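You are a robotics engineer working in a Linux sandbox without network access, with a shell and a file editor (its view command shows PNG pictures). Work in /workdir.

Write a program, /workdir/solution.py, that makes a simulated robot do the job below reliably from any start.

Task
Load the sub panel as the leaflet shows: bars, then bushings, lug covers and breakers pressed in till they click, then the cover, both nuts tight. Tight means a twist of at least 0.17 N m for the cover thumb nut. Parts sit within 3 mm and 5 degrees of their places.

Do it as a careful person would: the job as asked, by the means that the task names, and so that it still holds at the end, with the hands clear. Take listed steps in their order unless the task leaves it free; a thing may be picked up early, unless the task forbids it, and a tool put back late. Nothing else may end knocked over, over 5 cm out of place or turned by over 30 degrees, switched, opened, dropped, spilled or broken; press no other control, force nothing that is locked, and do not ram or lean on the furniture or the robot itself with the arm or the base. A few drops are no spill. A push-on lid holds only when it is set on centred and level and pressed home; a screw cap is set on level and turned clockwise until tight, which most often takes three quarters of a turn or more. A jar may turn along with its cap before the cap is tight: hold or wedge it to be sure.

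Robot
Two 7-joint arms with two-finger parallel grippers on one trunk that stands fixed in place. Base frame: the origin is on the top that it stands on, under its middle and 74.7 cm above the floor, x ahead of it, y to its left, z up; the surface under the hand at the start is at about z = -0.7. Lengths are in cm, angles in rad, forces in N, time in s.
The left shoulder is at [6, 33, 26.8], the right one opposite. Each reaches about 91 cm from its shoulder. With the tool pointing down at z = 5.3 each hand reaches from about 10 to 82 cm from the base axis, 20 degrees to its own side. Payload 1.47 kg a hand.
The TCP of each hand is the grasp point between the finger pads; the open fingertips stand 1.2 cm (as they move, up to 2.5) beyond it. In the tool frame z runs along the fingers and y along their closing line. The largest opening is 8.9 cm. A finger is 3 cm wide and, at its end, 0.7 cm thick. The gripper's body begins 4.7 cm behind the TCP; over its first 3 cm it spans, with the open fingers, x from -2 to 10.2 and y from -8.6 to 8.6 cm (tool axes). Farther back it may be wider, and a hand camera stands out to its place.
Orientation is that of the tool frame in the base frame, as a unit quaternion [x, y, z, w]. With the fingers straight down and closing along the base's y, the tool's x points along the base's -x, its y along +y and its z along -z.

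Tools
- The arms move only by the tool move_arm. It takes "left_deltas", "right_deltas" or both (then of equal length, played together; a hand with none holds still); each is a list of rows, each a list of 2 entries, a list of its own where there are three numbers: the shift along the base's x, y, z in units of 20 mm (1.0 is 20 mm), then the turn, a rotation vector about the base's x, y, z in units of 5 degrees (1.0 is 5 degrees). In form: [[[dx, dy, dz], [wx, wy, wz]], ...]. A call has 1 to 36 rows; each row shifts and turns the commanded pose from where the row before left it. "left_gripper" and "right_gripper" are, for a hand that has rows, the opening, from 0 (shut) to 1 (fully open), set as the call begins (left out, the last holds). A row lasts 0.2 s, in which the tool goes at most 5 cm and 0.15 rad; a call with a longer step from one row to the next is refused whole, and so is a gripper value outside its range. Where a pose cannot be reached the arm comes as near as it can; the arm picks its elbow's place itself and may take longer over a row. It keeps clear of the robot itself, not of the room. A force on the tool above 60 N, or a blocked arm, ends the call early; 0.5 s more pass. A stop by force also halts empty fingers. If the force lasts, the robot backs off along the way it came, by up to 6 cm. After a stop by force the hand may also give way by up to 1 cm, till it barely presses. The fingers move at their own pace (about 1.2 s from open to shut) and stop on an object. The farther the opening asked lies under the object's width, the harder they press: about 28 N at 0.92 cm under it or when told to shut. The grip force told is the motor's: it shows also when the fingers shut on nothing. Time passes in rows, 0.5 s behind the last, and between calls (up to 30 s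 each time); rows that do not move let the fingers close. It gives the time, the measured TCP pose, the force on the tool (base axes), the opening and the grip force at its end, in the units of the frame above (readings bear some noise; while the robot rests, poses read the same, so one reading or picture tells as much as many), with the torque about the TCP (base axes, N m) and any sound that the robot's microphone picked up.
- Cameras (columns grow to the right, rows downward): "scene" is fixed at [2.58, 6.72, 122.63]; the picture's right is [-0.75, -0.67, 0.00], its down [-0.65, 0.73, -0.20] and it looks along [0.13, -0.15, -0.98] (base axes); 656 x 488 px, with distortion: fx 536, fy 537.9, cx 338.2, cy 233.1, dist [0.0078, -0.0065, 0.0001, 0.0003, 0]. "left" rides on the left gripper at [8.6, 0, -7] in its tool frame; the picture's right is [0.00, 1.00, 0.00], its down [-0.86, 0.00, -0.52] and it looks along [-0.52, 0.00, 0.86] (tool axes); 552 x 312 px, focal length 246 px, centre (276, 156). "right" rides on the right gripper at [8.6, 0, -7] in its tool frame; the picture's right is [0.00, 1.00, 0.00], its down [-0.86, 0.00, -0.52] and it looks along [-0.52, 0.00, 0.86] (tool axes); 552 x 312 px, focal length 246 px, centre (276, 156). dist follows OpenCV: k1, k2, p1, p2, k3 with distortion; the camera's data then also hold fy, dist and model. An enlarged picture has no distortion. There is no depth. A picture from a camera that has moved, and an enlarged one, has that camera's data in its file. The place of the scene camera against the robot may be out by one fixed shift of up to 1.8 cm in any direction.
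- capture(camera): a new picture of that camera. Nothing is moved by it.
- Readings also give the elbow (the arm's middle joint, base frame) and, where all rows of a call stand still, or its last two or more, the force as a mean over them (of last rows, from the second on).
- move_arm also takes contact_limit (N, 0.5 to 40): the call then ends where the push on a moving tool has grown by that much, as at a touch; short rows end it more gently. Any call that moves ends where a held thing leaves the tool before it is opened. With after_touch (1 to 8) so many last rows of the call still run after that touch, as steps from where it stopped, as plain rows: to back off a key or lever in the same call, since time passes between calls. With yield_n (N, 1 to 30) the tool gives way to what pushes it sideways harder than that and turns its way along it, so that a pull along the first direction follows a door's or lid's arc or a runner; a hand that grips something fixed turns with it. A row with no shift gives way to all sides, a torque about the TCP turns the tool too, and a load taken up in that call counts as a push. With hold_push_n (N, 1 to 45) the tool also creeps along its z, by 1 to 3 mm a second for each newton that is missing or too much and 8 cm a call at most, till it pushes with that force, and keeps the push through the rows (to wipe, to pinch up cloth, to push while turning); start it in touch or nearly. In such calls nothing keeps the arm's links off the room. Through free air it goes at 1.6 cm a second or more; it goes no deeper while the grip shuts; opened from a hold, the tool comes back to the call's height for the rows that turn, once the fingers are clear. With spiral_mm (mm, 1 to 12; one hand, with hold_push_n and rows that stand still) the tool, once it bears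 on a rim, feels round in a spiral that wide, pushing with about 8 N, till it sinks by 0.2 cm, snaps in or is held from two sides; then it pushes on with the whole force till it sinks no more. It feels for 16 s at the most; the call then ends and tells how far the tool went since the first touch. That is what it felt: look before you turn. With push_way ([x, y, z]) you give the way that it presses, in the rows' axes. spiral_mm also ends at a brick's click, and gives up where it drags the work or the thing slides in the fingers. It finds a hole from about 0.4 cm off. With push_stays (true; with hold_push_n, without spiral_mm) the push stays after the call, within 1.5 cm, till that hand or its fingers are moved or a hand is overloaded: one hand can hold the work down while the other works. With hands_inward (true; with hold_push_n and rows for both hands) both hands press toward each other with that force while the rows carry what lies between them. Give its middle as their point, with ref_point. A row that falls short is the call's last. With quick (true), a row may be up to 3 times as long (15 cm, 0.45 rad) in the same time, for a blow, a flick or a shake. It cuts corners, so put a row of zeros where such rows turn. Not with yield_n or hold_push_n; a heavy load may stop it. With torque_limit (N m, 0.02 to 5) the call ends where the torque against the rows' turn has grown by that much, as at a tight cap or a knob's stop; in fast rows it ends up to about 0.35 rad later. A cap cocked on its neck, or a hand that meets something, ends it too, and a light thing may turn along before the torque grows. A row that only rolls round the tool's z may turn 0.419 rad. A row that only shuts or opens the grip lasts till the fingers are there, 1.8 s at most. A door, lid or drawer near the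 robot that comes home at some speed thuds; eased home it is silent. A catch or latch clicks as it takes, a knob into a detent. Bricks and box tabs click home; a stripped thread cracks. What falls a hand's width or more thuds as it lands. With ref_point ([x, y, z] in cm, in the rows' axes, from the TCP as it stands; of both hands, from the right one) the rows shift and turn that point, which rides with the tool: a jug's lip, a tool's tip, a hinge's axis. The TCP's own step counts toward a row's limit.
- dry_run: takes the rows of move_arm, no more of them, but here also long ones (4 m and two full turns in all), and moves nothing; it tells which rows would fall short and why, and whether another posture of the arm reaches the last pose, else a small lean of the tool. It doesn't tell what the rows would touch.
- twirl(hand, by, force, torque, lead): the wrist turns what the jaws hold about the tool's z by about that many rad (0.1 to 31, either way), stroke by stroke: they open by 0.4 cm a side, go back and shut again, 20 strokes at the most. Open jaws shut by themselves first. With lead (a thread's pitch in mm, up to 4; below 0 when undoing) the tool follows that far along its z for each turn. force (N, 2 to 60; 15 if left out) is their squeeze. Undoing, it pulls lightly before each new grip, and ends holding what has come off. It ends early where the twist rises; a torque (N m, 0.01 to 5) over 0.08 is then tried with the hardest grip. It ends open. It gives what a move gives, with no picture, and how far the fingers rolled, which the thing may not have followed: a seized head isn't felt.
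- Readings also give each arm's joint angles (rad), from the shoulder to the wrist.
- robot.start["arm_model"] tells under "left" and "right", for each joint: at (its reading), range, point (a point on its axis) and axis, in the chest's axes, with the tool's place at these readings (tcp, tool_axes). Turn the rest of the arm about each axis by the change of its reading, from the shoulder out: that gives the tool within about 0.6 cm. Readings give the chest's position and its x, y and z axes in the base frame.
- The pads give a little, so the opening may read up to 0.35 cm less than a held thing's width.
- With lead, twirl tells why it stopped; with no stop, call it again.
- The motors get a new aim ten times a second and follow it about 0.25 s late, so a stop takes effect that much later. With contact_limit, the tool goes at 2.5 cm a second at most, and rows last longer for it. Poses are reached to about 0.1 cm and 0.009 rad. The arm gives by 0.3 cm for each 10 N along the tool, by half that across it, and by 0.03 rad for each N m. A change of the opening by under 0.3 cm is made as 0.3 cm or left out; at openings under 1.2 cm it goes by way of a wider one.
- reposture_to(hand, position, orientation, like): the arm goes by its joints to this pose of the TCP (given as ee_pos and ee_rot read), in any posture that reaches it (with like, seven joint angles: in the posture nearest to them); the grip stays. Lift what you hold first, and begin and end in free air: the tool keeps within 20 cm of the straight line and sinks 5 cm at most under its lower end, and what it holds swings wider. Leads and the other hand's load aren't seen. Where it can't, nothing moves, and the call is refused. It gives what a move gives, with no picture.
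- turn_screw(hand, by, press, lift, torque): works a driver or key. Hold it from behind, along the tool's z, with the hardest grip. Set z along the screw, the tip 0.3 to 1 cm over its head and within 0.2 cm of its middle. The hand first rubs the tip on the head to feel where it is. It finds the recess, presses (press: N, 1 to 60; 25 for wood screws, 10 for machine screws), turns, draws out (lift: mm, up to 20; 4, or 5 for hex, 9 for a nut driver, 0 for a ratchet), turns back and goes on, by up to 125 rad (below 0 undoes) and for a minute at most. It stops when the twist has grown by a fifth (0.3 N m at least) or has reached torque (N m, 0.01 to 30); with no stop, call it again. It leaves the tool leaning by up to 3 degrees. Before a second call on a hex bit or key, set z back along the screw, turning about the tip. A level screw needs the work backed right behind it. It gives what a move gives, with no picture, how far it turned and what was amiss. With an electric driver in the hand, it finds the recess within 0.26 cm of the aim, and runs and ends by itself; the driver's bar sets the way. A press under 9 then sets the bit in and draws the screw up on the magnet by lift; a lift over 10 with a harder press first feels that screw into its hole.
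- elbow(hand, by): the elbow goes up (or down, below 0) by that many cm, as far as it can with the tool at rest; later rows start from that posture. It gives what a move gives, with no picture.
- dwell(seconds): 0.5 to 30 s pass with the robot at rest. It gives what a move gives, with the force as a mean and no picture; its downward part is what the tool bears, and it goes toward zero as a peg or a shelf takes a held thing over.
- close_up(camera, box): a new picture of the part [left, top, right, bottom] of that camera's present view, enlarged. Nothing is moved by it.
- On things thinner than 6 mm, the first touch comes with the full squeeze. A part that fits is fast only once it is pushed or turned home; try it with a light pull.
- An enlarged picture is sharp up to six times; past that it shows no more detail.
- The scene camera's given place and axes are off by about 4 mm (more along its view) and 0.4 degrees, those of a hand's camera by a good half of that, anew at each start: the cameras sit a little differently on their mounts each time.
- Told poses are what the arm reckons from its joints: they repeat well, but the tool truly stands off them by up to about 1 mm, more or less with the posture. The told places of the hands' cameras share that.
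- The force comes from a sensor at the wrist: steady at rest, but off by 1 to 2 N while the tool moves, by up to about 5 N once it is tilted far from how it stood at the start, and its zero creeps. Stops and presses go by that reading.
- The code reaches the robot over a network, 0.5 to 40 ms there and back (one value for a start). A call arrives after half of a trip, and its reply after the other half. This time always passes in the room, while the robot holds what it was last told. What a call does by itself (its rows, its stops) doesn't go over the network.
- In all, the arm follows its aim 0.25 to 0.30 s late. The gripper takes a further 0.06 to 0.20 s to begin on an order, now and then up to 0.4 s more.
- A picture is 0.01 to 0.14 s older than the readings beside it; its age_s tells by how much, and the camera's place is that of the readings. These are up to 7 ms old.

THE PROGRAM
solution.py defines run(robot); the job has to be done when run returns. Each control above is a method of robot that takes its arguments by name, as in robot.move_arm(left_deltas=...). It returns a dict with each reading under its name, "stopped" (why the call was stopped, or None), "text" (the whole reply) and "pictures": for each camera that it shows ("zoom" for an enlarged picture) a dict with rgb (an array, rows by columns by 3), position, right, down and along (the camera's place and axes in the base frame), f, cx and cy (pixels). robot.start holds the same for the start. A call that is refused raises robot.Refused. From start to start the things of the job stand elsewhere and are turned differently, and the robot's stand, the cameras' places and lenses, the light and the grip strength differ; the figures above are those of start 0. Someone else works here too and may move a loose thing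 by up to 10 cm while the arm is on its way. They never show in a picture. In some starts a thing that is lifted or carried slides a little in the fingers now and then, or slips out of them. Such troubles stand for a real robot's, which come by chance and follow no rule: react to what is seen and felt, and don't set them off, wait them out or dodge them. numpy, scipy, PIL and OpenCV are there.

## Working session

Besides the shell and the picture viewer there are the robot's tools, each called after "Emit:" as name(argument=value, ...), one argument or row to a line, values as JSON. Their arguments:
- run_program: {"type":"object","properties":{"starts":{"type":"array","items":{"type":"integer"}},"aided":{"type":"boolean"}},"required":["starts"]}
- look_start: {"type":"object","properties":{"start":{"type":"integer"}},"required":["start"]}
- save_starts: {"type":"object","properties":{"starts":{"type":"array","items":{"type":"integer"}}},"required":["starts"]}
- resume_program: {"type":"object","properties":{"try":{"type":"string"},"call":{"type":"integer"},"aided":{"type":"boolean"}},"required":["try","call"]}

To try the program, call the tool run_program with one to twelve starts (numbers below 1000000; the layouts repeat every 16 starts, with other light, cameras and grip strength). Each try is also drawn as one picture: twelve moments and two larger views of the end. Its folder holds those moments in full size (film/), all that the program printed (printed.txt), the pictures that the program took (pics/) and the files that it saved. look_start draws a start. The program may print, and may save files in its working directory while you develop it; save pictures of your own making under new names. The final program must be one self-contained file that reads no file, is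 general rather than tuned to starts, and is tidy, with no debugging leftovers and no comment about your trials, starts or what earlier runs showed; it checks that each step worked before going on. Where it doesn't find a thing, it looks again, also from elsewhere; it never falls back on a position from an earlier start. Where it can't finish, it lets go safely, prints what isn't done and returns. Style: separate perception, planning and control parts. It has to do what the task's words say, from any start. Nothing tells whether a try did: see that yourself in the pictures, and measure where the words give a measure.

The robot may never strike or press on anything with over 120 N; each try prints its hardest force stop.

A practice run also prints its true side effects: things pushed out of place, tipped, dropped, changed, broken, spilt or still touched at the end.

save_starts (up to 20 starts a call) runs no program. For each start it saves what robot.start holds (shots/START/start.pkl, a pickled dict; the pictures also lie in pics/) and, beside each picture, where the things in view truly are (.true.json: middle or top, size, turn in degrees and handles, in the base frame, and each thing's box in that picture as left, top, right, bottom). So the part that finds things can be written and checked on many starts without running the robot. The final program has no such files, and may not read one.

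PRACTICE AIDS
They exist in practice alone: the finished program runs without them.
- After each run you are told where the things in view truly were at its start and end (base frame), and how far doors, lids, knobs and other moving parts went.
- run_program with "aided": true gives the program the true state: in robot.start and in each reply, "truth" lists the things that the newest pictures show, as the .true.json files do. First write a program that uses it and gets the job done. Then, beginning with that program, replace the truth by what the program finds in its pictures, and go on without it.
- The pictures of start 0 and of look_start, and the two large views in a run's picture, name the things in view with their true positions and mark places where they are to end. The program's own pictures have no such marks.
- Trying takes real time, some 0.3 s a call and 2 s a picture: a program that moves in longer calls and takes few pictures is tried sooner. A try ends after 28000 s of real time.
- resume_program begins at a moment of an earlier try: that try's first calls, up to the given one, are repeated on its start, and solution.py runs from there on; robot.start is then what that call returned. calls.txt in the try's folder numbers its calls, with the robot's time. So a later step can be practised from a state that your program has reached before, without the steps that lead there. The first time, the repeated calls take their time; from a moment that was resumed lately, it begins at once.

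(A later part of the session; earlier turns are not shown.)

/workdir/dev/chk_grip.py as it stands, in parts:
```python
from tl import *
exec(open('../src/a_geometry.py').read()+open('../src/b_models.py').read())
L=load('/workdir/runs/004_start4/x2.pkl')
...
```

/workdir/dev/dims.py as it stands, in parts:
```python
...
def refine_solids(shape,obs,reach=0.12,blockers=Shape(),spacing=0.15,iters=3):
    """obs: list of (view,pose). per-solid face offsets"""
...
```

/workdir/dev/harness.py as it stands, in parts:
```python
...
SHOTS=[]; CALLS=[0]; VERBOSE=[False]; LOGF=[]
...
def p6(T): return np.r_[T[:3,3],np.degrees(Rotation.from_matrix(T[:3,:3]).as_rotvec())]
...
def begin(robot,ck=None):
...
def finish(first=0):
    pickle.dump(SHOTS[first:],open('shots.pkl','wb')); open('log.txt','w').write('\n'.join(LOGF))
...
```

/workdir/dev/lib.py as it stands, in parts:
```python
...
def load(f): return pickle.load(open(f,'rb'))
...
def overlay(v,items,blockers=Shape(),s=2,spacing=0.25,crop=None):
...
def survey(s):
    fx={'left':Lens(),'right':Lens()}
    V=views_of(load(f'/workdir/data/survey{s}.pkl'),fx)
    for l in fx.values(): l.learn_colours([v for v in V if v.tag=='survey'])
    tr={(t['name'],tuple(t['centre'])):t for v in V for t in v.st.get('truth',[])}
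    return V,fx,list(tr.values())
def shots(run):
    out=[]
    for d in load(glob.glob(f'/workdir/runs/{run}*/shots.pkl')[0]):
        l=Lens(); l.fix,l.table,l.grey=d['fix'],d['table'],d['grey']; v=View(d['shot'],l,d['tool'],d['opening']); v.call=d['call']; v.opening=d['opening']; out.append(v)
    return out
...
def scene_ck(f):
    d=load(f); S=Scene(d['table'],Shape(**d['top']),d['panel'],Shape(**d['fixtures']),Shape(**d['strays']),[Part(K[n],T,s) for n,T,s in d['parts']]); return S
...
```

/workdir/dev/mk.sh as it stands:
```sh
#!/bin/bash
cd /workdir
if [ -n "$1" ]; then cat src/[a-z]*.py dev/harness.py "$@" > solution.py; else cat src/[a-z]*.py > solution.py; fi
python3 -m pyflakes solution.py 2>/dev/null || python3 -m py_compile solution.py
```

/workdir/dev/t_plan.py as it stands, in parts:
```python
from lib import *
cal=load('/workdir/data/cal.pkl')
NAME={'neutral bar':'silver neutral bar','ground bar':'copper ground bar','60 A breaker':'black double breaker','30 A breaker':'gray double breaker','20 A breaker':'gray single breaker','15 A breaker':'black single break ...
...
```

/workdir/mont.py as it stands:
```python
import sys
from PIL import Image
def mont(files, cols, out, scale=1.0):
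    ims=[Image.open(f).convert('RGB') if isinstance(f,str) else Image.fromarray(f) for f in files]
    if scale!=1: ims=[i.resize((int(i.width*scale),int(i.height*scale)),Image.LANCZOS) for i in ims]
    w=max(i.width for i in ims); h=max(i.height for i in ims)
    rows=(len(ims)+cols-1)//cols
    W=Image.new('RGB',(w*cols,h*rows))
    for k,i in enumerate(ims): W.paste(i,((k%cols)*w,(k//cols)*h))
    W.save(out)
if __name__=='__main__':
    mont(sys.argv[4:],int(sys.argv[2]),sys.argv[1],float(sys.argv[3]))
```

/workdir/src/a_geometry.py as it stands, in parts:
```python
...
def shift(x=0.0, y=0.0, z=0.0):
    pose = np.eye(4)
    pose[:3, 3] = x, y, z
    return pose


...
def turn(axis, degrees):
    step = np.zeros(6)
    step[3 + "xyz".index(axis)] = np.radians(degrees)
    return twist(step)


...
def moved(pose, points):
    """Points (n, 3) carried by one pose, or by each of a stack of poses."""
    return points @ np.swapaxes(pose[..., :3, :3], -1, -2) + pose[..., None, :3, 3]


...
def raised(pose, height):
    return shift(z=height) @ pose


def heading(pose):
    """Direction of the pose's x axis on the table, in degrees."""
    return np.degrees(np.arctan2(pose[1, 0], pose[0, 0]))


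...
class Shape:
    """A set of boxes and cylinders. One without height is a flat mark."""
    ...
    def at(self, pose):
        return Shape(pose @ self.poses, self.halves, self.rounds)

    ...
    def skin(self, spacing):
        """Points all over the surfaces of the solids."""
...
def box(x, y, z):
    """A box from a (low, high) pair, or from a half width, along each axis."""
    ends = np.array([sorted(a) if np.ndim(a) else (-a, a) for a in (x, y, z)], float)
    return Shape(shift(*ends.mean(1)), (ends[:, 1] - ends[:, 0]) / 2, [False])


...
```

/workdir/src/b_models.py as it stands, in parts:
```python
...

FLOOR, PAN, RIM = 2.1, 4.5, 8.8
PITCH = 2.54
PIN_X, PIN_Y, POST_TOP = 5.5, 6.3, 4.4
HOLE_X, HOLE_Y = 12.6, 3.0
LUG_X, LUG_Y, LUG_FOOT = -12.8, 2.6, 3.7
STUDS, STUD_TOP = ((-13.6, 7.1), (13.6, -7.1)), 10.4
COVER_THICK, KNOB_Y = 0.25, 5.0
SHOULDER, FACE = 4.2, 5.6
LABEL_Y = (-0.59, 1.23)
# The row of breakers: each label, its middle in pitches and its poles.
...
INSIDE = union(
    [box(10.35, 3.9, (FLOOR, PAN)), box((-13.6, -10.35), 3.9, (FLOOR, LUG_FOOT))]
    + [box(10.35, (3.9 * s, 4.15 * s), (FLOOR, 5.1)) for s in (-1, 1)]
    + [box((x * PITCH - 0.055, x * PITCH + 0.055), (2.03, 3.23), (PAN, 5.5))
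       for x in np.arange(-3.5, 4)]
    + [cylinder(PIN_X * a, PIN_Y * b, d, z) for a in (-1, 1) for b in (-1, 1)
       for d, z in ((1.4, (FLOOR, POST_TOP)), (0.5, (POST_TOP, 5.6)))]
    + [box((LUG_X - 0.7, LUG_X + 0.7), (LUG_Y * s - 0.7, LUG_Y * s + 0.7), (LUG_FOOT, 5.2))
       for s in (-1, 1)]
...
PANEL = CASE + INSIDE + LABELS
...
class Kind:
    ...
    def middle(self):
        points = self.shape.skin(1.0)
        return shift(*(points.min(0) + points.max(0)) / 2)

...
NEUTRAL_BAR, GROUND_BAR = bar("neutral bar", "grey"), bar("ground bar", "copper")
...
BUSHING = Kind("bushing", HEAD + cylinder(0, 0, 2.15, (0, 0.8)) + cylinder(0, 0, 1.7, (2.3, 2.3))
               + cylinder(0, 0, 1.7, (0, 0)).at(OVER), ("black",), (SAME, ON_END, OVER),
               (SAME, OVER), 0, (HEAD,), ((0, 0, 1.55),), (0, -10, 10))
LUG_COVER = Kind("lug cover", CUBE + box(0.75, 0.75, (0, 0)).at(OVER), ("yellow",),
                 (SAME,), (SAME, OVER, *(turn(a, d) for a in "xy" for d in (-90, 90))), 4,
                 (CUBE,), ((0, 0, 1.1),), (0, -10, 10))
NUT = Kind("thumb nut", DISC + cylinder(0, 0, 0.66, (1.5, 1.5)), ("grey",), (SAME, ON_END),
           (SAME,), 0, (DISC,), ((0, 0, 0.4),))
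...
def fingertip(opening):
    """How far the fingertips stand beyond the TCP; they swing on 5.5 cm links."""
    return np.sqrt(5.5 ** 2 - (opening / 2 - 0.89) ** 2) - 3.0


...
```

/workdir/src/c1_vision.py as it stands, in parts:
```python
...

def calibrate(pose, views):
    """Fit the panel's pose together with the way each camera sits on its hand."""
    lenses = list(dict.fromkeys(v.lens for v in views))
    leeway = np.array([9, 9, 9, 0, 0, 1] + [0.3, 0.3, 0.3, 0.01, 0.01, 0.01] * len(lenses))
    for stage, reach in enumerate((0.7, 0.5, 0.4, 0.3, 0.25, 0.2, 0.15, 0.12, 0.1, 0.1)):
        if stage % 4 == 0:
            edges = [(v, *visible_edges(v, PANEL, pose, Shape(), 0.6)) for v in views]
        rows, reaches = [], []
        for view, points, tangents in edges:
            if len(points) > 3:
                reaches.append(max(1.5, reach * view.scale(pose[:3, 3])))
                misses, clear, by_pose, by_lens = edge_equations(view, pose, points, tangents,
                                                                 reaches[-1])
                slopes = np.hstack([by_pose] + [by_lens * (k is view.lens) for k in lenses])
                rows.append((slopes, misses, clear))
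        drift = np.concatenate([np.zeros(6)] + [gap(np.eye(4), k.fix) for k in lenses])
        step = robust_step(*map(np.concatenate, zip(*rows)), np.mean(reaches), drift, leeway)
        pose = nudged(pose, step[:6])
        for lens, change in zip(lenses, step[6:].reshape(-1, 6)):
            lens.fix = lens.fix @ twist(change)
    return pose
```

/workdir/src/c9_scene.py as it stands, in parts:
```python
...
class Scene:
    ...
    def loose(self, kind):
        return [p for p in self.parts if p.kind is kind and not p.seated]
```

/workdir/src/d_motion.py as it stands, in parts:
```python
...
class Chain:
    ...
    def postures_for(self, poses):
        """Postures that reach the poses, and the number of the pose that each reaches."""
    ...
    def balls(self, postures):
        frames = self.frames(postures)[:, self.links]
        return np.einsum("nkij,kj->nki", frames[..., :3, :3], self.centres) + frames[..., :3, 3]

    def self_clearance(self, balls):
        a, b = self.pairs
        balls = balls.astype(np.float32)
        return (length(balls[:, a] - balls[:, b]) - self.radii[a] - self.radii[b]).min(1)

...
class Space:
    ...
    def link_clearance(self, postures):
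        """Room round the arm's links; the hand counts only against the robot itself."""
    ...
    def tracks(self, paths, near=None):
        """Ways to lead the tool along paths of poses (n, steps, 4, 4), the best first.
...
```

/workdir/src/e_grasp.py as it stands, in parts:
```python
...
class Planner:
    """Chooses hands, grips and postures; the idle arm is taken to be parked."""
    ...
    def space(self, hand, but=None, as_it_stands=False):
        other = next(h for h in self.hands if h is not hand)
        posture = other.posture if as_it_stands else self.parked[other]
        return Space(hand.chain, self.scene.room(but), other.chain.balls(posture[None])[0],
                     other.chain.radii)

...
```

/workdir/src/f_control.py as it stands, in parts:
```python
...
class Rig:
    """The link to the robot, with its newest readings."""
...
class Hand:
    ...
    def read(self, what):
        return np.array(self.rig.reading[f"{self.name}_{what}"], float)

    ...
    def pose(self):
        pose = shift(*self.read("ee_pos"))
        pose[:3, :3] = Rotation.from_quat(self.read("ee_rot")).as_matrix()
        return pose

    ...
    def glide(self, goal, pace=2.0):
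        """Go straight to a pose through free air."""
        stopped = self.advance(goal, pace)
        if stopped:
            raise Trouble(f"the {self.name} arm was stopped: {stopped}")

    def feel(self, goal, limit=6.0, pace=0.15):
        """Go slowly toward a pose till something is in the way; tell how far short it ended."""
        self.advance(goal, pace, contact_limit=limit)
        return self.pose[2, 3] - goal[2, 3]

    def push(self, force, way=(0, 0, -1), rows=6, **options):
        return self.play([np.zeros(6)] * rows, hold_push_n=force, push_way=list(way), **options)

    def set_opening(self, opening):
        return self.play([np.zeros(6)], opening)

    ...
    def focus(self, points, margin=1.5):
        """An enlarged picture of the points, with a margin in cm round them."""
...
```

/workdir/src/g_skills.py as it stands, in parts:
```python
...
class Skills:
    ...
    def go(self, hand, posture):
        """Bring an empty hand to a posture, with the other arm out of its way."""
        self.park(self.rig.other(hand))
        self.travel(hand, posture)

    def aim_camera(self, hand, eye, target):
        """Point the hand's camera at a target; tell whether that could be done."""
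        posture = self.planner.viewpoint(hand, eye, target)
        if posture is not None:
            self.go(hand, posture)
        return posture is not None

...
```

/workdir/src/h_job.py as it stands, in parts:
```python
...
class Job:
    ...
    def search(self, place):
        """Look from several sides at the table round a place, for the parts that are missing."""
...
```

```bash
cd /workdir/dev; cat > q.py <<'E'
from lib import *
V=shots('016'); print(len(V))
ims=[v.rgb[:,96:456] for v in V]
ims=[np.clip(255*(im/255.)**0.7,0,255).astype(np.uint8) for im in ims]
while len(ims)%6: ims.append(ims[0]*0)
im=np.vstack([np.hstack(ims[k:k+6]) for k in range(0,len(ims),6)])
cv2.imwrite('/workdir/pics/a.png',cv2.resize(im,None,fx=0.8,fy=0.8,interpolation=cv2.INTER_AREA)[...,::-1])
E
python3 q.py; cat dims.py
```

```text
18
from lib import *
def refine_solids(shape,obs,reach=0.12,blockers=Shape(),spacing=0.15,iters=3):
    """obs: list of (view,pose). per-solid face offsets"""
    shape=Shape(shape.poses.copy(),shape.halves.copy(),shape.rounds); info={}
    for it in range(iters):
      for k in range(len(shape.poses)):
        one=Shape(shape.poses[k],shape.halves[k],shape.rounds[k:k+1]); h=shape.halves[k]; A=[];M=[];W=[]
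        for v,pose in obs:
            if not v.frames(v.project(moved(pose,one.skin(1.0) if h[2]>0 else shape.poses[k][None,:3,3])),-150).any(): continue
            p,t=visible_edges(v,one,pose,blockers+shape.grown(-0.03).at(pose),spacing)
            if len(p)<2: continue
            m,c,bp,_=edge_equations(v,pose,p,t,max(1.5,reach*v.scale(pose[:3,3])*0.8**it))
            pull=bp[:,:3]@pose[:3,:3]@shape.poses[k][:3,:3]; l=moved(inverse(shape.poses[k]),p)
            if shape.rounds[k]:
                rad=l[:,:2]/h[0]
                J=np.c_[pull[:,:2],(pull[:,:2]*rad).sum(1),0*m,pull[:,2]*(l[:,2]<-h[2]+1e-4),pull[:,2]*(l[:,2]>h[2]-1e-4)]
            else:
                J=np.stack([pull[:,a]*(s*l[:,a]>h[a]-1e-4) for a in range(3) for s in (-1,1)],1)
            if h[2]==0: J[:,4]=0
            A.append(J);M.append(m);W.append(c)
        if not A: continue
        A,M,W=map(np.concatenate,(A,M,W))
        d=robust_step(A,M,W,4,np.zeros(6),np.ones(6)*0.05)
        if h[2]==0: d[4]=d[5]
        if shape.rounds[k]:
            c=np.r_[d[0],d[1],(d[4]+d[5])/2]; shape.halves[k]+=[d[2],d[2],(d[5]-d[4])/2]
        else:
            c=(d[1::2]+d[::2])/2; shape.halves[k]+=(d[1::2]-d[::2])/2
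        shape.poses[k]=shape.poses[k]@shift(*c); info[k]=(np.abs(A)>5).T@W
    for k in range(len(shape.poses)):
        c,h=shape.poses[k][:3,3],shape.halves[k]
        n=info.get(k,np.zeros(6)).astype(int)
        if shape.rounds[k]: print(k,'cyl %.2f %.2f d %.2f z %.2f %.2f'%(c[0],c[1],2*h[0],c[2]-h[2],c[2]+h[2]),n)
        else: print(k,'box x %.2f %.2f y %.2f %.2f z %.2f %.2f'%tuple(np.c_[c-h,c+h].ravel()),n)
    return shape
if __name__=='__main__':
    P,fx=load('/workdir/dev/cal4.pkl')
    V=views_of(load('/workdir/runs/003_start4/x1.pkl'),fx); Z=[v for v in V if v.focal>300]
    P=calibrate(P,Z); print(p6(P),p6(fx['right']))
    S=refine_solids(PANEL,[(v,P) for v in Z])
```

View /workdir/pics/a.png

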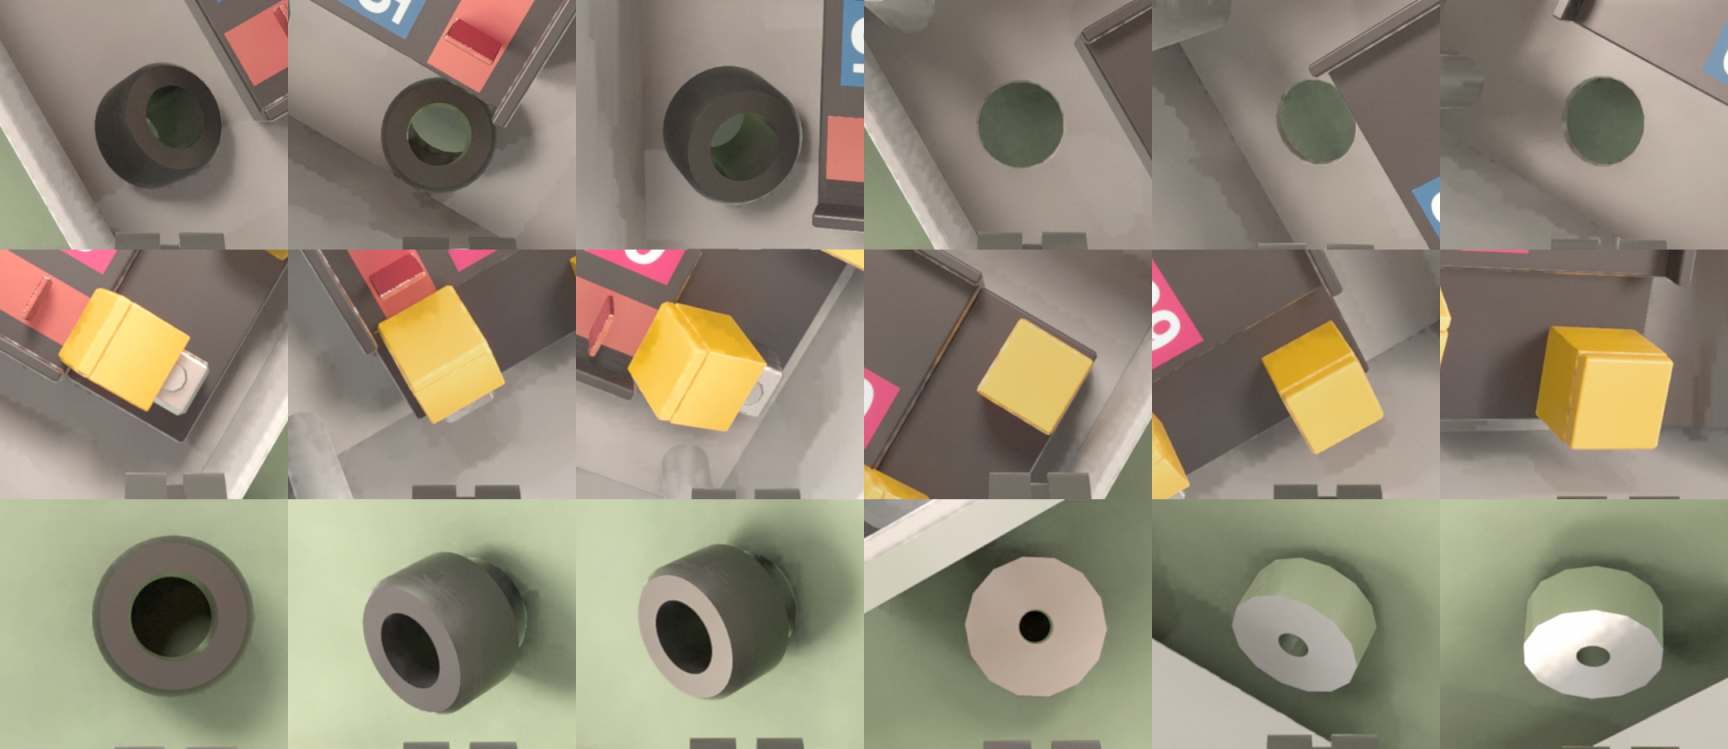

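```bash
cd /workdir; cat > dev/y3.py <<'E'
def run(robot):
    job=begin(robot,'/workdir/data/ck16_survey.pkl'); sk=job.skills; S=job.scene; P=S.panel; print(p6(P))
    h=job.rig.hands['right']; h.set_opening(0); out=[]
    def touch(name,T):
        T=T@turn('y',180)@shift(z=-fingertip(0)); X=[T,T@turn('z',180)]
        tr=job.planner.space(h).tracks(np.array([[raised(x,11),x] for x in X]),h.posture)[0]; T=X[tr[1]]
        sk.go(h,tr[2][0]); h.glide(raised(T,1.0)); h.feel(raised(T,-0.6),3.0,0.05); h.push(3)
        out.append('%s %.2f'%(name,h.pose[2,3]-fingertip(0)-P[2,3])); h.glide(raised(T,11))
    def orbit(hand,c,r,eyes):
        for e in eyes:
            if sk.aim_camera(hand,c+e,c): hand.focus(c+box(r,r,1).skin(1),0.3); SHOTS[-1]['c']=c
    try:
        for n,x,y,z,a in (('table',22,0,0,0),('rim',15.1,0,RIM,0),('floor',12.6,0,FLOOR,0),('pan',0,-1.8,PAN,0),('rail',0,-4.0,5.1,90),('stab',1.27,2.6,5.5,0),('pin',5.5,6.3,5.6,0),('stud',13.6,-7.1,10.4,0),('foot',-12.4,0,3.7,0),('lug',-12.8,-2.6,5.2,0),('rim2',-15.1,0,RIM,0),('table2',-5,-14,0,0)):
            touch(n,P@shift(x,y,z)@turn('z',a))
        for k,z in ((BUSHING,2.3),(NUT,1.5),(LUG_COVER,2.1),(GROUND_BAR,1.6)):
            p=sorted(S.loose(k),key=lambda p:-p.middle[0])[0] if k is not BUSHING else sorted(S.loose(k),key=lambda p:-p.middle[1])[0]
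            touch(k.name,shift(*p.middle[:2],P[2,3]+z)@turn('z',-heading(P)*0+90))
            orbit(h,p.middle,1.5 if k is not GROUND_BAR else 4,[(0,0,24),(0,-18,14),(-12,-12,18)])
        print(out)
        rot=lambda E:np.array(E)@P[:3,:3].T
        for u in (-12.8,-5,5,12.8): orbit(h,moved(P,np.array([[u,0,4.8]]))[0],6,rot([(0,0,24),(-u,0,23),(-u/2,-12,22),(-u/2,10,24)]))
    finally: finish()
E
dev/mk.sh dev/y3.py
```

```text
(no output)
```

Emit:
resume_program(
  try="014_start16",
  call=101,
  aided=true,
)

```text
start 16: the program crashed; ended at 215 s after 62 calls; force stops 0; side effects: none; picture: runs/017_start16/film.png
truly, at the start (base frame, cm): silver neutral bar middle [40.3, -51.8, 0.1], turned -90.0 degrees; copper ground bar middle [44.2, -18.8, 0.1], turned -120.0 degrees; gray panel cover middle [46.5, 40.3, 2.0], turned 97.0 degrees; black double breaker middle [17.4, -26.0, 1.8], turned -105.0 degrees; black single breaker middle [34.5, -36.9, 0.6], turned 126.0 degrees; gray double breaker middle [43.7, 1.6, 1.8], turned -25.0 degrees; white single breaker middle [32.6, -49.4, 0.6], turned 158.0 degrees; black single breaker middle [56.9, -32.6, 0.6], turned -87.0 degrees; black cable bushing middle [15.5, 16.5, 0.5], turned -164.0 degrees; yellow lug cover middle [26.6, 14.6, 0.4], turned -109.0 degrees; cover thumb nut middle [34.6, 14.2, 0.1], turned -70.0 degrees; black cable bushing middle [15.1, -5.7, 0.5], turned -180.0 degrees; yellow lug cover middle [39.8, 16.9, 0.4], turned 157.0 degrees; cover thumb nut middle [25.5, 20.1, 0.1], turned -80.0 degrees; leaflet middle [63.5, -1.4, 12.6], turned -90.0 degrees
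truly, at the end (base frame, cm): silver neutral bar middle [40.3, -51.8, 0.1], turned -90.0 degrees; copper ground bar middle [44.2, -18.8, 0.1], turned -120.0 degrees; gray panel cover middle [46.5, 40.3, 2.0], turned 97.0 degrees; black double breaker middle [17.4, -26.0, 1.8], turned -105.0 degrees; black single breaker middle [34.5, -36.9, 0.6], turned 126.0 degrees; gray double breaker middle [43.7, 1.6, 1.8], turned -25.0 degrees; white single breaker middle [32.6, -49.4, 0.6], turned 158.0 degrees; black single breaker middle [56.9, -32.6, 0.6], turned -87.0 degrees; black cable bushing middle [15.5, 16.5, 0.5], turned -164.0 degrees; yellow lug cover middle [26.6, 14.6, 0.4], turned -109.0 degrees; cover thumb nut middle [34.6, 14.2, 0.1], turned -70.0 degrees; black cable bushing middle [15.1, -5.7, 0.5], turned -180.0 degrees; yellow lug cover middle [39.8, 16.9, 0.4], turned 157.0 degrees; cover thumb nut middle [25.5, 20.1, 0.1], turned -80.0 degrees; panel cover rest middle [40.5, 35.5, 0.0], turned -78.0 degrees
[ 28.52  -2.96  -0.63  -0.    -0.   -90.12]
Traceback (most recent call last):
  File "solution.py", line 1788, in run
    touch(k.name,shift(*p.middle[:2],P[2,3]+z)@turn('z',-heading(P)*0+90))
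    ~~~~~^^^^^^^^^^^^^^^^^^^^^^^^^^^^^^^^^^^^^^^^^^^^^^^^^^^^^^^^^^^^^^^^^
  File "solution.py", line 1777, in touch
    tr=job.planner.space(h).tracks(np.array([[raised(x,11),x] for x in X]),h.posture)[0]; T=X[tr[1]]
       ~~~~~~~~~~~~~~~~~~~~~~~~~~~~~~~~~~~~~~~~~~~~~~~~~~~~~~~~~~~~~~~~~~~~~~~~~~~~~~^^^
IndexError: list index out of range
```

```bash
cd /workdir; python3 - <<'E'
import re,numpy as np
t=open('runs/017_start16/log.txt').read()
N='table rim floor pan rail stab pin stud foot lug rim2 table2'.split()
z=[float(re.search(r'right_ee_pos: \[[^,]*,[^,]*, ([-\d.]+)',b).group(1)) for b in re.split(r'\n(?=\d+ )',t) if 'hold_push_n' in b[:80]]
print({n:round(a-2.428+0.63,2) for n,a in zip(N,z)})
s=open('dev/y3.py').read()
a=s.index("        for n,x,y,z,a in"); b=s.index("        for k,z in")
s=s[:a]+"        h=job.rig.hands['left']; h.set_opening(0); touch('tableL',P@shift(-20,-3,0)); touch('rimL',P@shift(-15.1,0,RIM))\n"+s[b:]
s=s.replace("(GROUND_BAR,1.6))",")").replace("(0,-18,14),(-12,-12,18)","(0,18,14),(-12,12,18)")
open('dev/y3.py','w').write(s)
E
dev/mk.sh dev/y3.py
```

```text
{'table': -0.04, 'rim': 8.85, 'floor': 2.07, 'pan': 4.48, 'rail': 5.28, 'stab': 5.57, 'pin': 5.66, 'stud': 10.56, 'foot': 3.87, 'lug': 5.28, 'rim2': 8.86, 'table2': -0.03}
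```

Emit:
resume_program(
  try="014_start16",
  call=101,
)

```text
start 16: the program crashed; ended at 103 s after 16 calls; force stops 0; side effects: none; picture: runs/018_start16/film.png
truly, at the start (base frame, cm): silver neutral bar middle [40.3, -51.8, 0.1], turned -90.0 degrees; copper ground bar middle [44.2, -18.8, 0.1], turned -120.0 degrees; gray panel cover middle [46.5, 40.3, 2.0], turned 97.0 degrees; black double breaker middle [17.4, -26.0, 1.8], turned -105.0 degrees; black single breaker middle [34.5, -36.9, 0.6], turned 126.0 degrees; gray double breaker middle [43.7, 1.6, 1.8], turned -25.0 degrees; white single breaker middle [32.6, -49.4, 0.6], turned 158.0 degrees; black single breaker middle [56.9, -32.6, 0.6], turned -87.0 degrees; black cable bushing middle [15.5, 16.5, 0.5], turned -164.0 degrees; yellow lug cover middle [26.6, 14.6, 0.4], turned -109.0 degrees; cover thumb nut middle [34.6, 14.2, 0.1], turned -70.0 degrees; black cable bushing middle [15.1, -5.7, 0.5], turned -180.0 degrees; yellow lug cover middle [39.8, 16.9, 0.4], turned 157.0 degrees; cover thumb nut middle [25.5, 20.1, 0.1], turned -80.0 degrees; leaflet middle [63.5, -1.4, 12.6], turned -90.0 degrees
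truly, at the end (base frame, cm): silver neutral bar middle [40.3, -51.8, 0.1], turned -90.0 degrees; copper ground bar middle [44.2, -18.8, 0.1], turned -120.0 degrees; gray panel cover middle [46.5, 40.3, 2.0], turned 97.0 degrees; black double breaker middle [17.4, -26.0, 1.8], turned -105.0 degrees; gray single breaker middle [11.5, -45.5, 0.6], turned 102.0 degrees; black single breaker middle [34.5, -36.9, 0.6], turned 126.0 degrees; gray double breaker middle [43.7, 1.6, 1.8], turned -25.0 degrees; white single breaker middle [32.6, -49.4, 0.6], turned 158.0 degrees; black single breaker middle [56.9, -32.6, 0.6], turned -87.0 degrees; black cable bushing middle [15.5, 16.5, 0.5], turned -164.0 degrees; yellow lug cover middle [26.9, 14.3, 0.4], turned -108.0 degrees; cover thumb nut middle [34.6, 14.2, 0.1], turned -70.0 degrees; black cable bushing middle [15.1, -5.7, 0.5], turned -180.0 degrees; cover thumb nut middle [25.5, 20.1, 0.1], turned -80.0 degrees; panel cover rest middle [40.5, 35.5, 0.0], turned -78.0 degrees; leaflet middle [63.5, -1.4, 12.6], turned -90.0 degrees
[ 28.52  -2.96  -0.63  -0.    -0.   -90.12]
Traceback (most recent call last):
  File "solution.py", line 1787, in run
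    touch(k.name,shift(*p.middle[:2],P[2,3]+z)@turn('z',-heading(P)*0+90))
    ~~~~~^^^^^^^^^^^^^^^^^^^^^^^^^^^^^^^^^^^^^^^^^^^^^^^^^^^^^^^^^^^^^^^^^
  File "solution.py", line 1777, in touch
    tr=job.planner.space(h).tracks(np.array([[raised(x,11),x] for x in X]),h.posture)[0]; T=X[tr[1]]
       ~~~~~~~~~~~~~~~~~~~~~~~~~~~~~~~~~~~~~~~~~~~~~~~~~~~~~~~~~~~~~~~~~~~~~~~~~~~~~~^^^
IndexError: list index out of range
```

```bash
cd /workdir; python3 - <<'E'
import re,numpy as np
t=open('runs/018_start16/log.txt').read()
print([round(float(re.search(r'left_ee_pos: \[[^,]*,[^,]*, ([-\d.]+)',b).group(1))-2.428+0.63,2) for b in re.split(r'\n(?=\d+ )',t) if 'hold_push_n' in b[:80]])
s=open('dev/y3.py').read()
s=s.replace("touch('tableL',P@shift(-20,-3,0)); touch('rimL',P@shift(-15.1,0,RIM))","touch('tableL',shift(33,24,P[2,3]))")
s=s.replace("X=[T,T@turn('z',180)]","X=[T@turn('z',a) for a in (0,90,180,270)]")
open('dev/y3.py','w').write(s)
E
dev/mk.sh dev/y3.py
```

```text
[2.02, 8.84]
```

Emit:
resume_program(
  try="014_start16",
  call=101,
)

```text
start 16: the program crashed; ended at 101 s after 15 calls; force stops 0; side effects: none; picture: runs/019_start16/film.png
truly, at the start (base frame, cm): silver neutral bar middle [40.3, -51.8, 0.1], turned -90.0 degrees; copper ground bar middle [44.2, -18.8, 0.1], turned -120.0 degrees; gray panel cover middle [46.5, 40.3, 2.0], turned 97.0 degrees; black double breaker middle [17.4, -26.0, 1.8], turned -105.0 degrees; black single breaker middle [34.5, -36.9, 0.6], turned 126.0 degrees; gray double breaker middle [43.7, 1.6, 1.8], turned -25.0 degrees; white single breaker middle [32.6, -49.4, 0.6], turned 158.0 degrees; black single breaker middle [56.9, -32.6, 0.6], turned -87.0 degrees; black cable bushing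 middle [15.5, 16.5, 0.5], turned -164.0 degrees; yellow lug cover middle [26.6, 14.6, 0.4], turned -109.0 degrees; cover thumb nut middle [34.6, 14.2, 0.1], turned -70.0 degrees; black cable bushing middle [15.1, -5.7, 0.5], turned -180.0 degrees; yellow lug cover middle [39.8, 16.9, 0.4], turned 157.0 degrees; cover thumb nut middle [25.5, 20.1, 0.1], turned -80.0 degrees; leaflet middle [63.5, -1.4, 12.6], turned -90.0 degrees
truly, at the end (base frame, cm): silver neutral bar middle [40.3, -51.8, 0.1], turned -90.0 degrees; copper ground bar middle [44.2, -18.8, 0.1], turned -120.0 degrees; gray panel cover middle [46.5, 40.3, 2.0], turned 97.0 degrees; black double breaker middle [17.4, -26.0, 1.8], turned -105.0 degrees; gray single breaker middle [11.5, -45.5, 0.6], turned 102.0 degrees; black single breaker middle [34.5, -36.9, 0.6], turned 126.0 degrees; gray double breaker middle [43.7, 1.6, 1.8], turned -25.0 degrees; white single breaker middle [32.6, -49.4, 0.6], turned 158.0 degrees; black single breaker middle [56.9, -32.6, 0.6], turned -87.0 degrees; yellow lug cover middle [26.6, 14.6, 0.4], turned -109.0 degrees; cover thumb nut middle [34.6, 14.2, 0.1], turned -70.0 degrees; black cable bushing middle [15.1, -5.7, 0.5], turned -180.0 degrees; yellow lug cover middle [39.8, 16.9, 0.4], turned 157.0 degrees; panel cover rest middle [40.5, 35.5, 0.0], turned -78.0 degrees; leaflet middle [63.5, -1.4, 12.6], turned -90.0 degrees
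[ 28.52  -2.96  -0.63  -0.    -0.   -90.12]
Traceback (most recent call last):
  File "solution.py", line 1787, in run
    touch(k.name,shift(*p.middle[:2],P[2,3]+z)@turn('z',-heading(P)*0+90))
    ~~~~~^^^^^^^^^^^^^^^^^^^^^^^^^^^^^^^^^^^^^^^^^^^^^^^^^^^^^^^^^^^^^^^^^
  File "solution.py", line 1777, in touch
    tr=job.planner.space(h).tracks(np.array([[raised(x,11),x] for x in X]),h.posture)[0]; T=X[tr[1]]
       ~~~~~~~~~~~~~~~~~~~~~~~~~~~~~~~~~~~~~~~~~~~~~~~~~~~~~~~~~~~~~~~~~~~~~~~~~~~~~~^^^
IndexError: list index out of range
```

```bash
cd /workdir; tail -16 runs/019_start16/calls.txt | tr '\n' ';'; cd dev; cat > q.py <<'E'
from t_plan import *
d=load('/workdir/data/ck16_survey.pkl'); S=scene_ck('/workdir/data/ck16_survey.pkl')
class R: start=d['start']
rig=Rig(R); pl=Planner(list(rig.hands.values()),S); h=rig.hands['left']
for k,z in ((BUSHING,2.3),(NUT,1.5),(LUG_COVER,2.1)):
  for p in S.loose(k):
    T=shift(*p.middle[:2],S.table+z)@turn('y',180)@shift(z=-2.43); X=np.array([T@turn('z',a) for a in (0,90,180,270)])
    q,o=h.chain.postures_for(X); sp=pl.space(h); b=h.chain.balls(q)
    print(k.name,p.middle,len(q),sp.link_clearance(q).max(),h.chain.self_clearance(b).max(),len(sp.tracks(np.stack([raised(X,11),X],1))),len(sp.tracks(np.stack([raised(X,11),raised(X,5),X],1))))
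E
python3 q.py
```

```text
101 69.5 s close_up;102 71.5 s move_arm;103 74.3 s move_arm;104 76.8 s reposture_to;105 79.2 s reposture_to;106 81.5 s reposture_to;107 83.6 s reposture_to;108 85.1 s reposture_to;109 86.9 s reposture_to;110 88.5 s reposture_to;111 90.1 s reposture_to;112 91.0 s reposture_to;113 92.6 s move_arm;114 97.9 s move_arm;115 99.7 s move_arm;116 101.5 s move_arm;bushing [15.124 -5.752  0.386] 26 6.8 14.908481979370118 16 16Traceback (most recent call last):
  File "/workdir/dev/q.py", line 9, in <module>
    print(k.name,p.middle,len(q),sp.link_clearance(q).max(),h.chain.self_clearance(b).max(),len(sp.tracks(np.stack([raised(X,11),X],1))),len(sp.tracks(np.stack([raised(X,11),raised(X,5),X],1))))
                                 ~~~~~~~~~~~~~~~~~~~~~~~~^^
    return umr_maximum(a, axis, None, out, keepdims, initial, where)
ValueError: zero-size array to reduction operation maximum which has no identity
```

```bash
cd /workdir; python3 - <<'E'
s=open('dev/y3.py').read()
s=s.replace("p=sorted(S.loose(k),key=lambda p:-p.middle[0])[0] if k is not BUSHING else sorted(S.loose(k),key=lambda p:-p.middle[1])[0]","p=sorted(S.loose(k),key=lambda p:-p.middle[0])[0] if k is not BUSHING else sorted(S.loose(k),key=lambda p:p.middle[1])[0]")
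s=s.replace("            orbit(h,p.middle","            if k is not BUSHING: orbit(h,p.middle")
open('dev/y3.py','w').write(s)
E
dev/mk.sh dev/y3.py
```

```text
(no output)
```

Emit:
resume_program(
  try="014_start16",
  call=101,
)

```text
start 16: the program ran to its end; ended at 203 s after 87 calls; force stops 0; side effects: none; picture: runs/020_start16/film.png
truly, at the start (base frame, cm): silver neutral bar middle [40.3, -51.8, 0.1], turned -90.0 degrees; copper ground bar middle [44.2, -18.8, 0.1], turned -120.0 degrees; gray panel cover middle [46.5, 40.3, 2.0], turned 97.0 degrees; black double breaker middle [17.4, -26.0, 1.8], turned -105.0 degrees; black single breaker middle [34.5, -36.9, 0.6], turned 126.0 degrees; gray double breaker middle [43.7, 1.6, 1.8], turned -25.0 degrees; white single breaker middle [32.6, -49.4, 0.6], turned 158.0 degrees; black single breaker middle [56.9, -32.6, 0.6], turned -87.0 degrees; black cable bushing middle [15.5, 16.5, 0.5], turned -164.0 degrees; yellow lug cover middle [26.6, 14.6, 0.4], turned -109.0 degrees; cover thumb nut middle [34.6, 14.2, 0.1], turned -70.0 degrees; black cable bushing middle [15.1, -5.7, 0.5], turned -180.0 degrees; yellow lug cover middle [39.8, 16.9, 0.4], turned 157.0 degrees; cover thumb nut middle [25.5, 20.1, 0.1], turned -80.0 degrees; leaflet middle [63.5, -1.4, 12.6], turned -90.0 degrees
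truly, at the end (base frame, cm): silver neutral bar middle [40.3, -51.8, 0.1], turned -90.0 degrees; copper ground bar middle [44.2, -18.8, 0.1], turned -120.0 degrees; gray panel cover middle [46.5, 40.3, 2.0], turned 97.0 degrees; black double breaker middle [17.4, -26.0, 1.8], turned -105.0 degrees; gray single breaker middle [11.5, -45.5, 0.6], turned 102.0 degrees; black single breaker middle [34.5, -36.9, 0.6], turned 126.0 degrees; gray double breaker middle [43.7, 1.6, 1.8], turned -25.0 degrees; white single breaker middle [32.6, -49.4, 0.6], turned 158.0 degrees; black single breaker middle [56.9, -32.6, 0.6], turned -87.0 degrees; black cable bushing middle [15.5, 16.5, 0.5], turned -164.0 degrees; yellow lug cover middle [26.6, 14.6, 0.4], turned -109.0 degrees; cover thumb nut middle [34.6, 14.2, 0.1], turned -70.0 degrees; black cable bushing middle [15.0, -5.7, 0.5], turned -180.0 degrees; yellow lug cover middle [39.8, 17.0, 0.4], turned 157.0 degrees; cover thumb nut middle [25.5, 20.1, 0.1], turned -80.0 degrees; leaflet middle [63.5, -1.4, 12.6], turned -90.0 degrees
[ 28.52  -2.96  -0.63  -0.    -0.   -90.12]
['tableL -0.06', 'bushing 2.21', 'thumb nut 1.74', 'lug cover 2.03']
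```

```bash
cd /workdir; python3 - <<'E'
p='src/b_models.py'; s=open(p).read()
s=s.replace("2.1, 4.5, 8.8","2.1, 4.5, 8.9").replace("5.5, 6.3, 4.4","5.5, 6.3, 4.5").replace("-12.8, 2.6, 3.7","-12.8, 2.6, 3.9").replace("(13.6, -7.1)), 10.4","(13.6, -7.1)), 10.6")
s=s.replace("(FLOOR, 5.1)","(FLOOR, 5.3)").replace("(PAN, 5.5)","(PAN, 5.6)").replace("(POST_TOP, 5.6)","(POST_TOP, 5.7)").replace("(LUG_FOOT, 5.2)","(LUG_FOOT, 5.3)")
open(p,'w').write(s)
E
cd dev; cat > q.py <<'E'
from dims import *
import lib
S=scene_ck('/workdir/data/ck16_survey.pkl'); P=S.panel
A=shots('020'); B=shots('016')[:12]; B=B[3:6]
V0,fx,tr=survey(16)
for v in A: v.lens=fx['left']
for v in B: v.lens=fx['right']
V=[v for v in V0 if v.tag=='cal']+A[6:]+B
P=calibrate(P,V); print(p6(P),[p6(l.fix) for l in fx.values()])
Sh=refine_solids(PANEL,[(v,P) for v in A[6:]+B],reach=0.15)
pickle.dump((P,{h:l.fix for h,l in fx.items()}),open('/tmp/cal16.pkl','wb'))
ims=[overlay(v,[(PANEL,P)],s=1,spacing=0.2) for v in (A[6],A[7],A[8],A[-1],A[-2],A[-3])]
cv2.imwrite('/workdir/pics/a.png',np.vstack([np.hstack(ims[:3]),np.hstack(ims[3:])])[...,::-1])
E
python3 q.py
```

```text
[ 28.472  -2.829  -0.564  -0.      0.001 -90.2  ] [array([-0.291, -0.003, -0.341,  0.063, -0.272, -0.087]), array([-0.249, -0.31 , -0.086, -0.681, -0.069, -0.191])]
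0 box x -15.27 15.26 y -8.81 -8.56 z 1.96 8.84 [   0    0  741 1434  574 1554]
1 box x -15.42 15.29 y 8.48 8.75 z 1.13 8.88 [   8   29  781 1131    0 1060]
2 box x -15.29 -15.02 y -8.75 8.82 z 1.96 8.86 [459 808   0  89 238 657]
3 box x 15.02 15.28 y -8.75 8.78 z 2.05 8.86 [1116  593    0   73  349  935]
4 box x -15.00 15.03 y -8.54 8.55 z 1.90 2.02 [ 352  504  625    0    0 1171]
5 box x -10.39 10.37 y -3.87 3.87 z 1.88 4.38 [229 429 317   8   0 516]
6 box x -13.55 -10.35 y -3.95 3.92 z 2.12 3.87 [ 47   0 124  85  43  97]
7 box x -10.35 10.34 y -4.18 -3.88 z 2.16 5.20 [  54  136 1344 1191  320 1096]
8 box x -10.34 10.34 y 3.83 4.14 z 2.04 5.17 [  36   91  885 1011   41  955]
9 box x -8.95 -8.81 y 2.00 3.25 z 4.56 5.59 [ 95 141  52  42  20  46]
10 box x -6.41 -6.28 y 2.00 3.27 z 4.56 5.66 [105 146  45  34   7  19]
11 box x -3.87 -3.72 y 2.04 3.23 z 4.50 5.59 [130 137  59  28  15  28]
12 box x -1.33 -1.19 y 2.04 3.08 z 4.52 5.58 [151 120  63  33  13  19]
13 box x 1.21 1.35 y 2.06 3.28 z 4.45 5.62 [132  95  42  24   1   0]
14 box x 3.75 3.88 y 2.05 3.25 z 4.50 5.61 [148  95  49  28  15  26]
15 box x 6.28 6.43 y 2.04 3.25 z 4.52 5.55 [159  79  59  43  17  30]
16 box x 8.80 8.96 y 2.01 3.23 z 4.57 5.59 [185  73  50  48  31  58]
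17 cyl -5.50 -6.28 d 1.42 z 2.20 4.49 [429 333 467   0  12 100]
18 cyl -5.49 -6.30 d 0.41 z 4.47 5.58 [155 114 178   0  14  37]
19 cyl -5.50 6.29 d 1.35 z 2.03 4.39 [356 286 386   0   7  68]
20 cyl -5.51 6.31 d 0.48 z 4.48 5.51 [121  99 133   0   7  14]
21 cyl 5.49 -6.31 d 1.42 z 2.07 4.42 [365 260 393   0   2  79]
22 cyl 5.49 -6.34 d 0.40 z 4.42 5.50 [137 101 151   0   8  24]
23 cyl 5.51 6.27 d 1.32 z 2.03 4.48 [372 304 403   0   6  69]
24 cyl 5.49 6.26 d 0.45 z 4.57 5.55 [138 120 153   0   4  23]
25 box x -13.46 -12.06 y -3.30 -1.92 z 3.94 5.24 [ 80 142 104 169  33 143]
26 box x -13.49 -12.07 y 1.88 3.31 z 3.99 5.23 [ 64  95 118  66  25 101]
27 cyl 12.62 -2.97 d 2.19 z 2.00 2.00 [396 400 468   0   0 243]
28 cyl 12.61 2.98 d 2.20 z 2.04 2.04 [270 276 331   0   0 160]
29 cyl -13.60 7.10 d 1.44 z 2.14 8.91 [353 265 367   0  19  21]
30 cyl -13.59 7.10 d 0.62 z 8.94 10.45 [68 46 71  0  7  7]
31 cyl 13.61 -7.11 d 1.44 z 2.12 8.84 [598 498 616   0  37  72]
32 cyl 13.59 -7.11 d 0.63 z 8.97 10.40 [140 127 151   0  22  29]
33 box x -9.97 -5.25 y -0.62 1.22 z 4.57 4.57 [ 56  88 189 175   0 255]
34 box x -4.89 -2.71 y -0.62 1.22 z 4.54 4.54 [ 92 100 134 119   0 174]
35 box x -2.35 -0.17 y -0.62 1.22 z 4.55 4.55 [ 95  52 120  97   0 128]
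36 box x 0.20 4.90 y -0.62 1.20 z 4.54 4.54 [ 60  90 231 172   0 228]
37 box x 5.26 7.44 y -0.64 1.20 z 4.54 4.54 [ 84  61  99  91   0 150]
38 box x 7.82 9.98 y -0.60 1.22 z 4.45 4.45 [ 69  83 115  78   0 216]
```

View /workdir/pics/a.png

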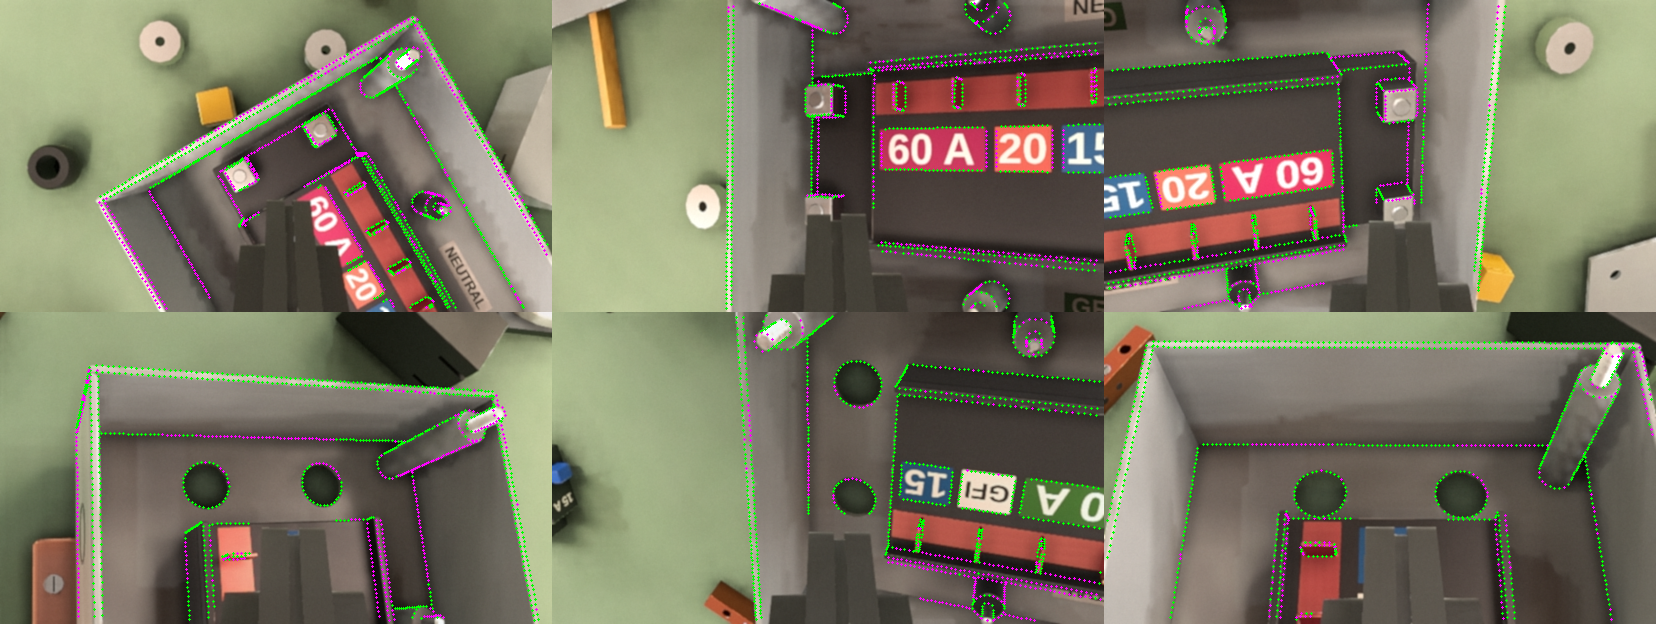

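```bash
cd /workdir; python3 - <<'E'
p='src/b_models.py'; s=open(p).read()
s=s.replace("LABEL_Y = (-0.59, 1.23)","LABEL_Y = (-0.61, 1.21)").replace("(x * PITCH - 0.055, x * PITCH + 0.055), (2.03, 3.23)","(x * PITCH - 0.07, x * PITCH + 0.07), (2.03, 3.25)")
s=s.replace("-12.8, 2.6, 3.9","-12.78, 2.6, 3.9").replace("box((-13.6, -10.35), 3.9","box((-13.55, -10.35), 3.9")
s=s.replace('''    + [box((x * PITCH - 0.07''','''    + [box((x * PITCH - 0.07''')
open(p,'w').write(s)
E
cd dev; cat > t_fing.py <<'E'
from dims import *
import lib,io,contextlib
cal=load('/workdir/data/cal.pkl')
HALF={'silver neutral bar':0.8,'copper ground bar':0.8,'black double breaker':2.49,'gray double breaker':2.49,'gray single breaker':1.22,'white single breaker':1.22,'black cable bushing':1.15,'yellow lug cover':1.05}
def table_true(tr): return np.mean([t['centre'][2]-HALF[t['name']] for t in tr if t['name'] in HALF])
src=open('/workdir/src/c1_vision.py').read(); src=src[src.index('def calibrate'):]
if __name__=='__main__':
  exec(src.replace('[9, 9, 9, 0, 0, 1]','[9, 9, 0, 0, 0, 1]').replace('def calibrate','def calz'))
  for s in map(int,sys.argv[1:]):
    V,fx,tr=survey(s); P,f=cal[s]
    for h in fx: fx[h].fix=f[h]
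    z0=P[2,3]; P[2,3]=table_true(tr); P=calz(P,V); print(s,'z %.2f vs %.2f'%(z0,P[2,3]),{n:round(np.mean([t['centre'][2] for t in tr if t['name']==n])-P[2,3],2) for n in ('cover thumb nut','copper ground bar')})
    y,tip=4.44,fingertip(8.88); pad=box(1.5,(y,y+0.65),(tip-3.9,tip)); F=pad+pad.at(turn('z',180))
    for h in fx:
        W=[v for v in V if v.hand==h]
        for v in W: v.fingers=Shape()
        b=io.StringIO()
        with contextlib.redirect_stdout(b): R=refine_solids(F,[(v,v.tool) for v in W],reach=0.2)
        c=np.array([moved(R.poses[k],np.zeros((1,3)))[0] for k in (0,1)]); hh=R.halves
        print('  ',h[0],'x',(c[:,0]-hh[:,0]).round(2),(c[:,0]+hh[:,0]).round(2),'yin',(np.abs(c[:,1])-hh[:,1]).round(2),'yout',(np.abs(c[:,1])+hh[:,1]).round(2),'tip',(c[:,2]+hh[:,2]).round(2))
    if s==16:
        ims=[overlay(v,[(F,v.tool)],s=1,spacing=0.15) for v in W[-4:]]; cv2.imwrite('/workdir/pics/a.png',np.vstack([np.hstack(ims[:2]),np.hstack(ims[2:])])[...,::-1])
E
python3 t_fing.py 16 17 18 19 20 21
```

```text
16 z -0.59 vs -0.66 {'cover thumb nut': np.float64(0.76), 'copper ground bar': np.float64(0.76)}
   l x [-1.76 -1.46] [1.61 1.42] yin [4.42 4.49] yout [4.97 5.26] tip [1.21 1.17]
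   r x [-1.45 -1.46] [1.47 1.47] yin [4.44 4.48] yout [5.27 5.27] tip [1.12 1.13]
17 z -0.17 vs -0.22 {'cover thumb nut': np.float64(0.72), 'copper ground bar': np.float64(0.82)}
   l x [-1.53 -1.5 ] [1.43 1.43] yin [4.47 4.47] yout [5.29 5.3 ] tip [1.09 1.09]
   r x [-1.42 -1.43] [1.52 1.52] yin [4.44 4.52] yout [5.25 5.12] tip [1.3  1.28]
18 z -0.59 vs -0.56 {'cover thumb nut': np.float64(0.76), 'copper ground bar': np.float64(0.76)}
   l x [-1.51 -1.51] [1.41 1.41] yin [4.41 4.49] yout [5.26 5.29] tip [1.1  1.11]
   r x [-1.52 -1.49] [1.43 1.46] yin [4.47 4.48] yout [5.28 5.3 ] tip [1.18 1.15]
19 z -1.04 vs -0.96 {'cover thumb nut': np.float64(0.76), 'copper ground bar': np.float64(0.76)}
   l x [-1.48 -1.43] [1.52 1.51] yin [4.52 4.51] yout [5.11 5.12] tip [1.3  1.32]
   r x [-1.6  -1.51] [1.42 1.42] yin [4.37 4.59] yout [5.16 5.11] tip [1.03 1.08]
20 z -0.65 vs -0.56 {'cover thumb nut': np.float64(0.76), 'copper ground bar': np.float64(0.76)}
   l x [-1.71 -1.51] [1.67 1.42] yin [4.47 4.49] yout [5.02 5.29] tip [1.13 0.95]
   r x [-1.51 -1.43] [1.45 1.5 ] yin [4.4  4.56] yout [5.18 5.17] tip [1.23 1.17]
21 z -0.86 vs -0.86 {'cover thumb nut': np.float64(0.76), 'copper ground bar': np.float64(0.76)}
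   l x [-1.68 -1.5 ] [1.64 1.43] yin [4.46 4.53] yout [5.05 5.32] tip [1.23 1.08]
   r x [-1.53 -1.54] [1.39 1.4 ] yin [4.46 4.44] yout [5.27 5.28] tip [1.09 1.07]
```

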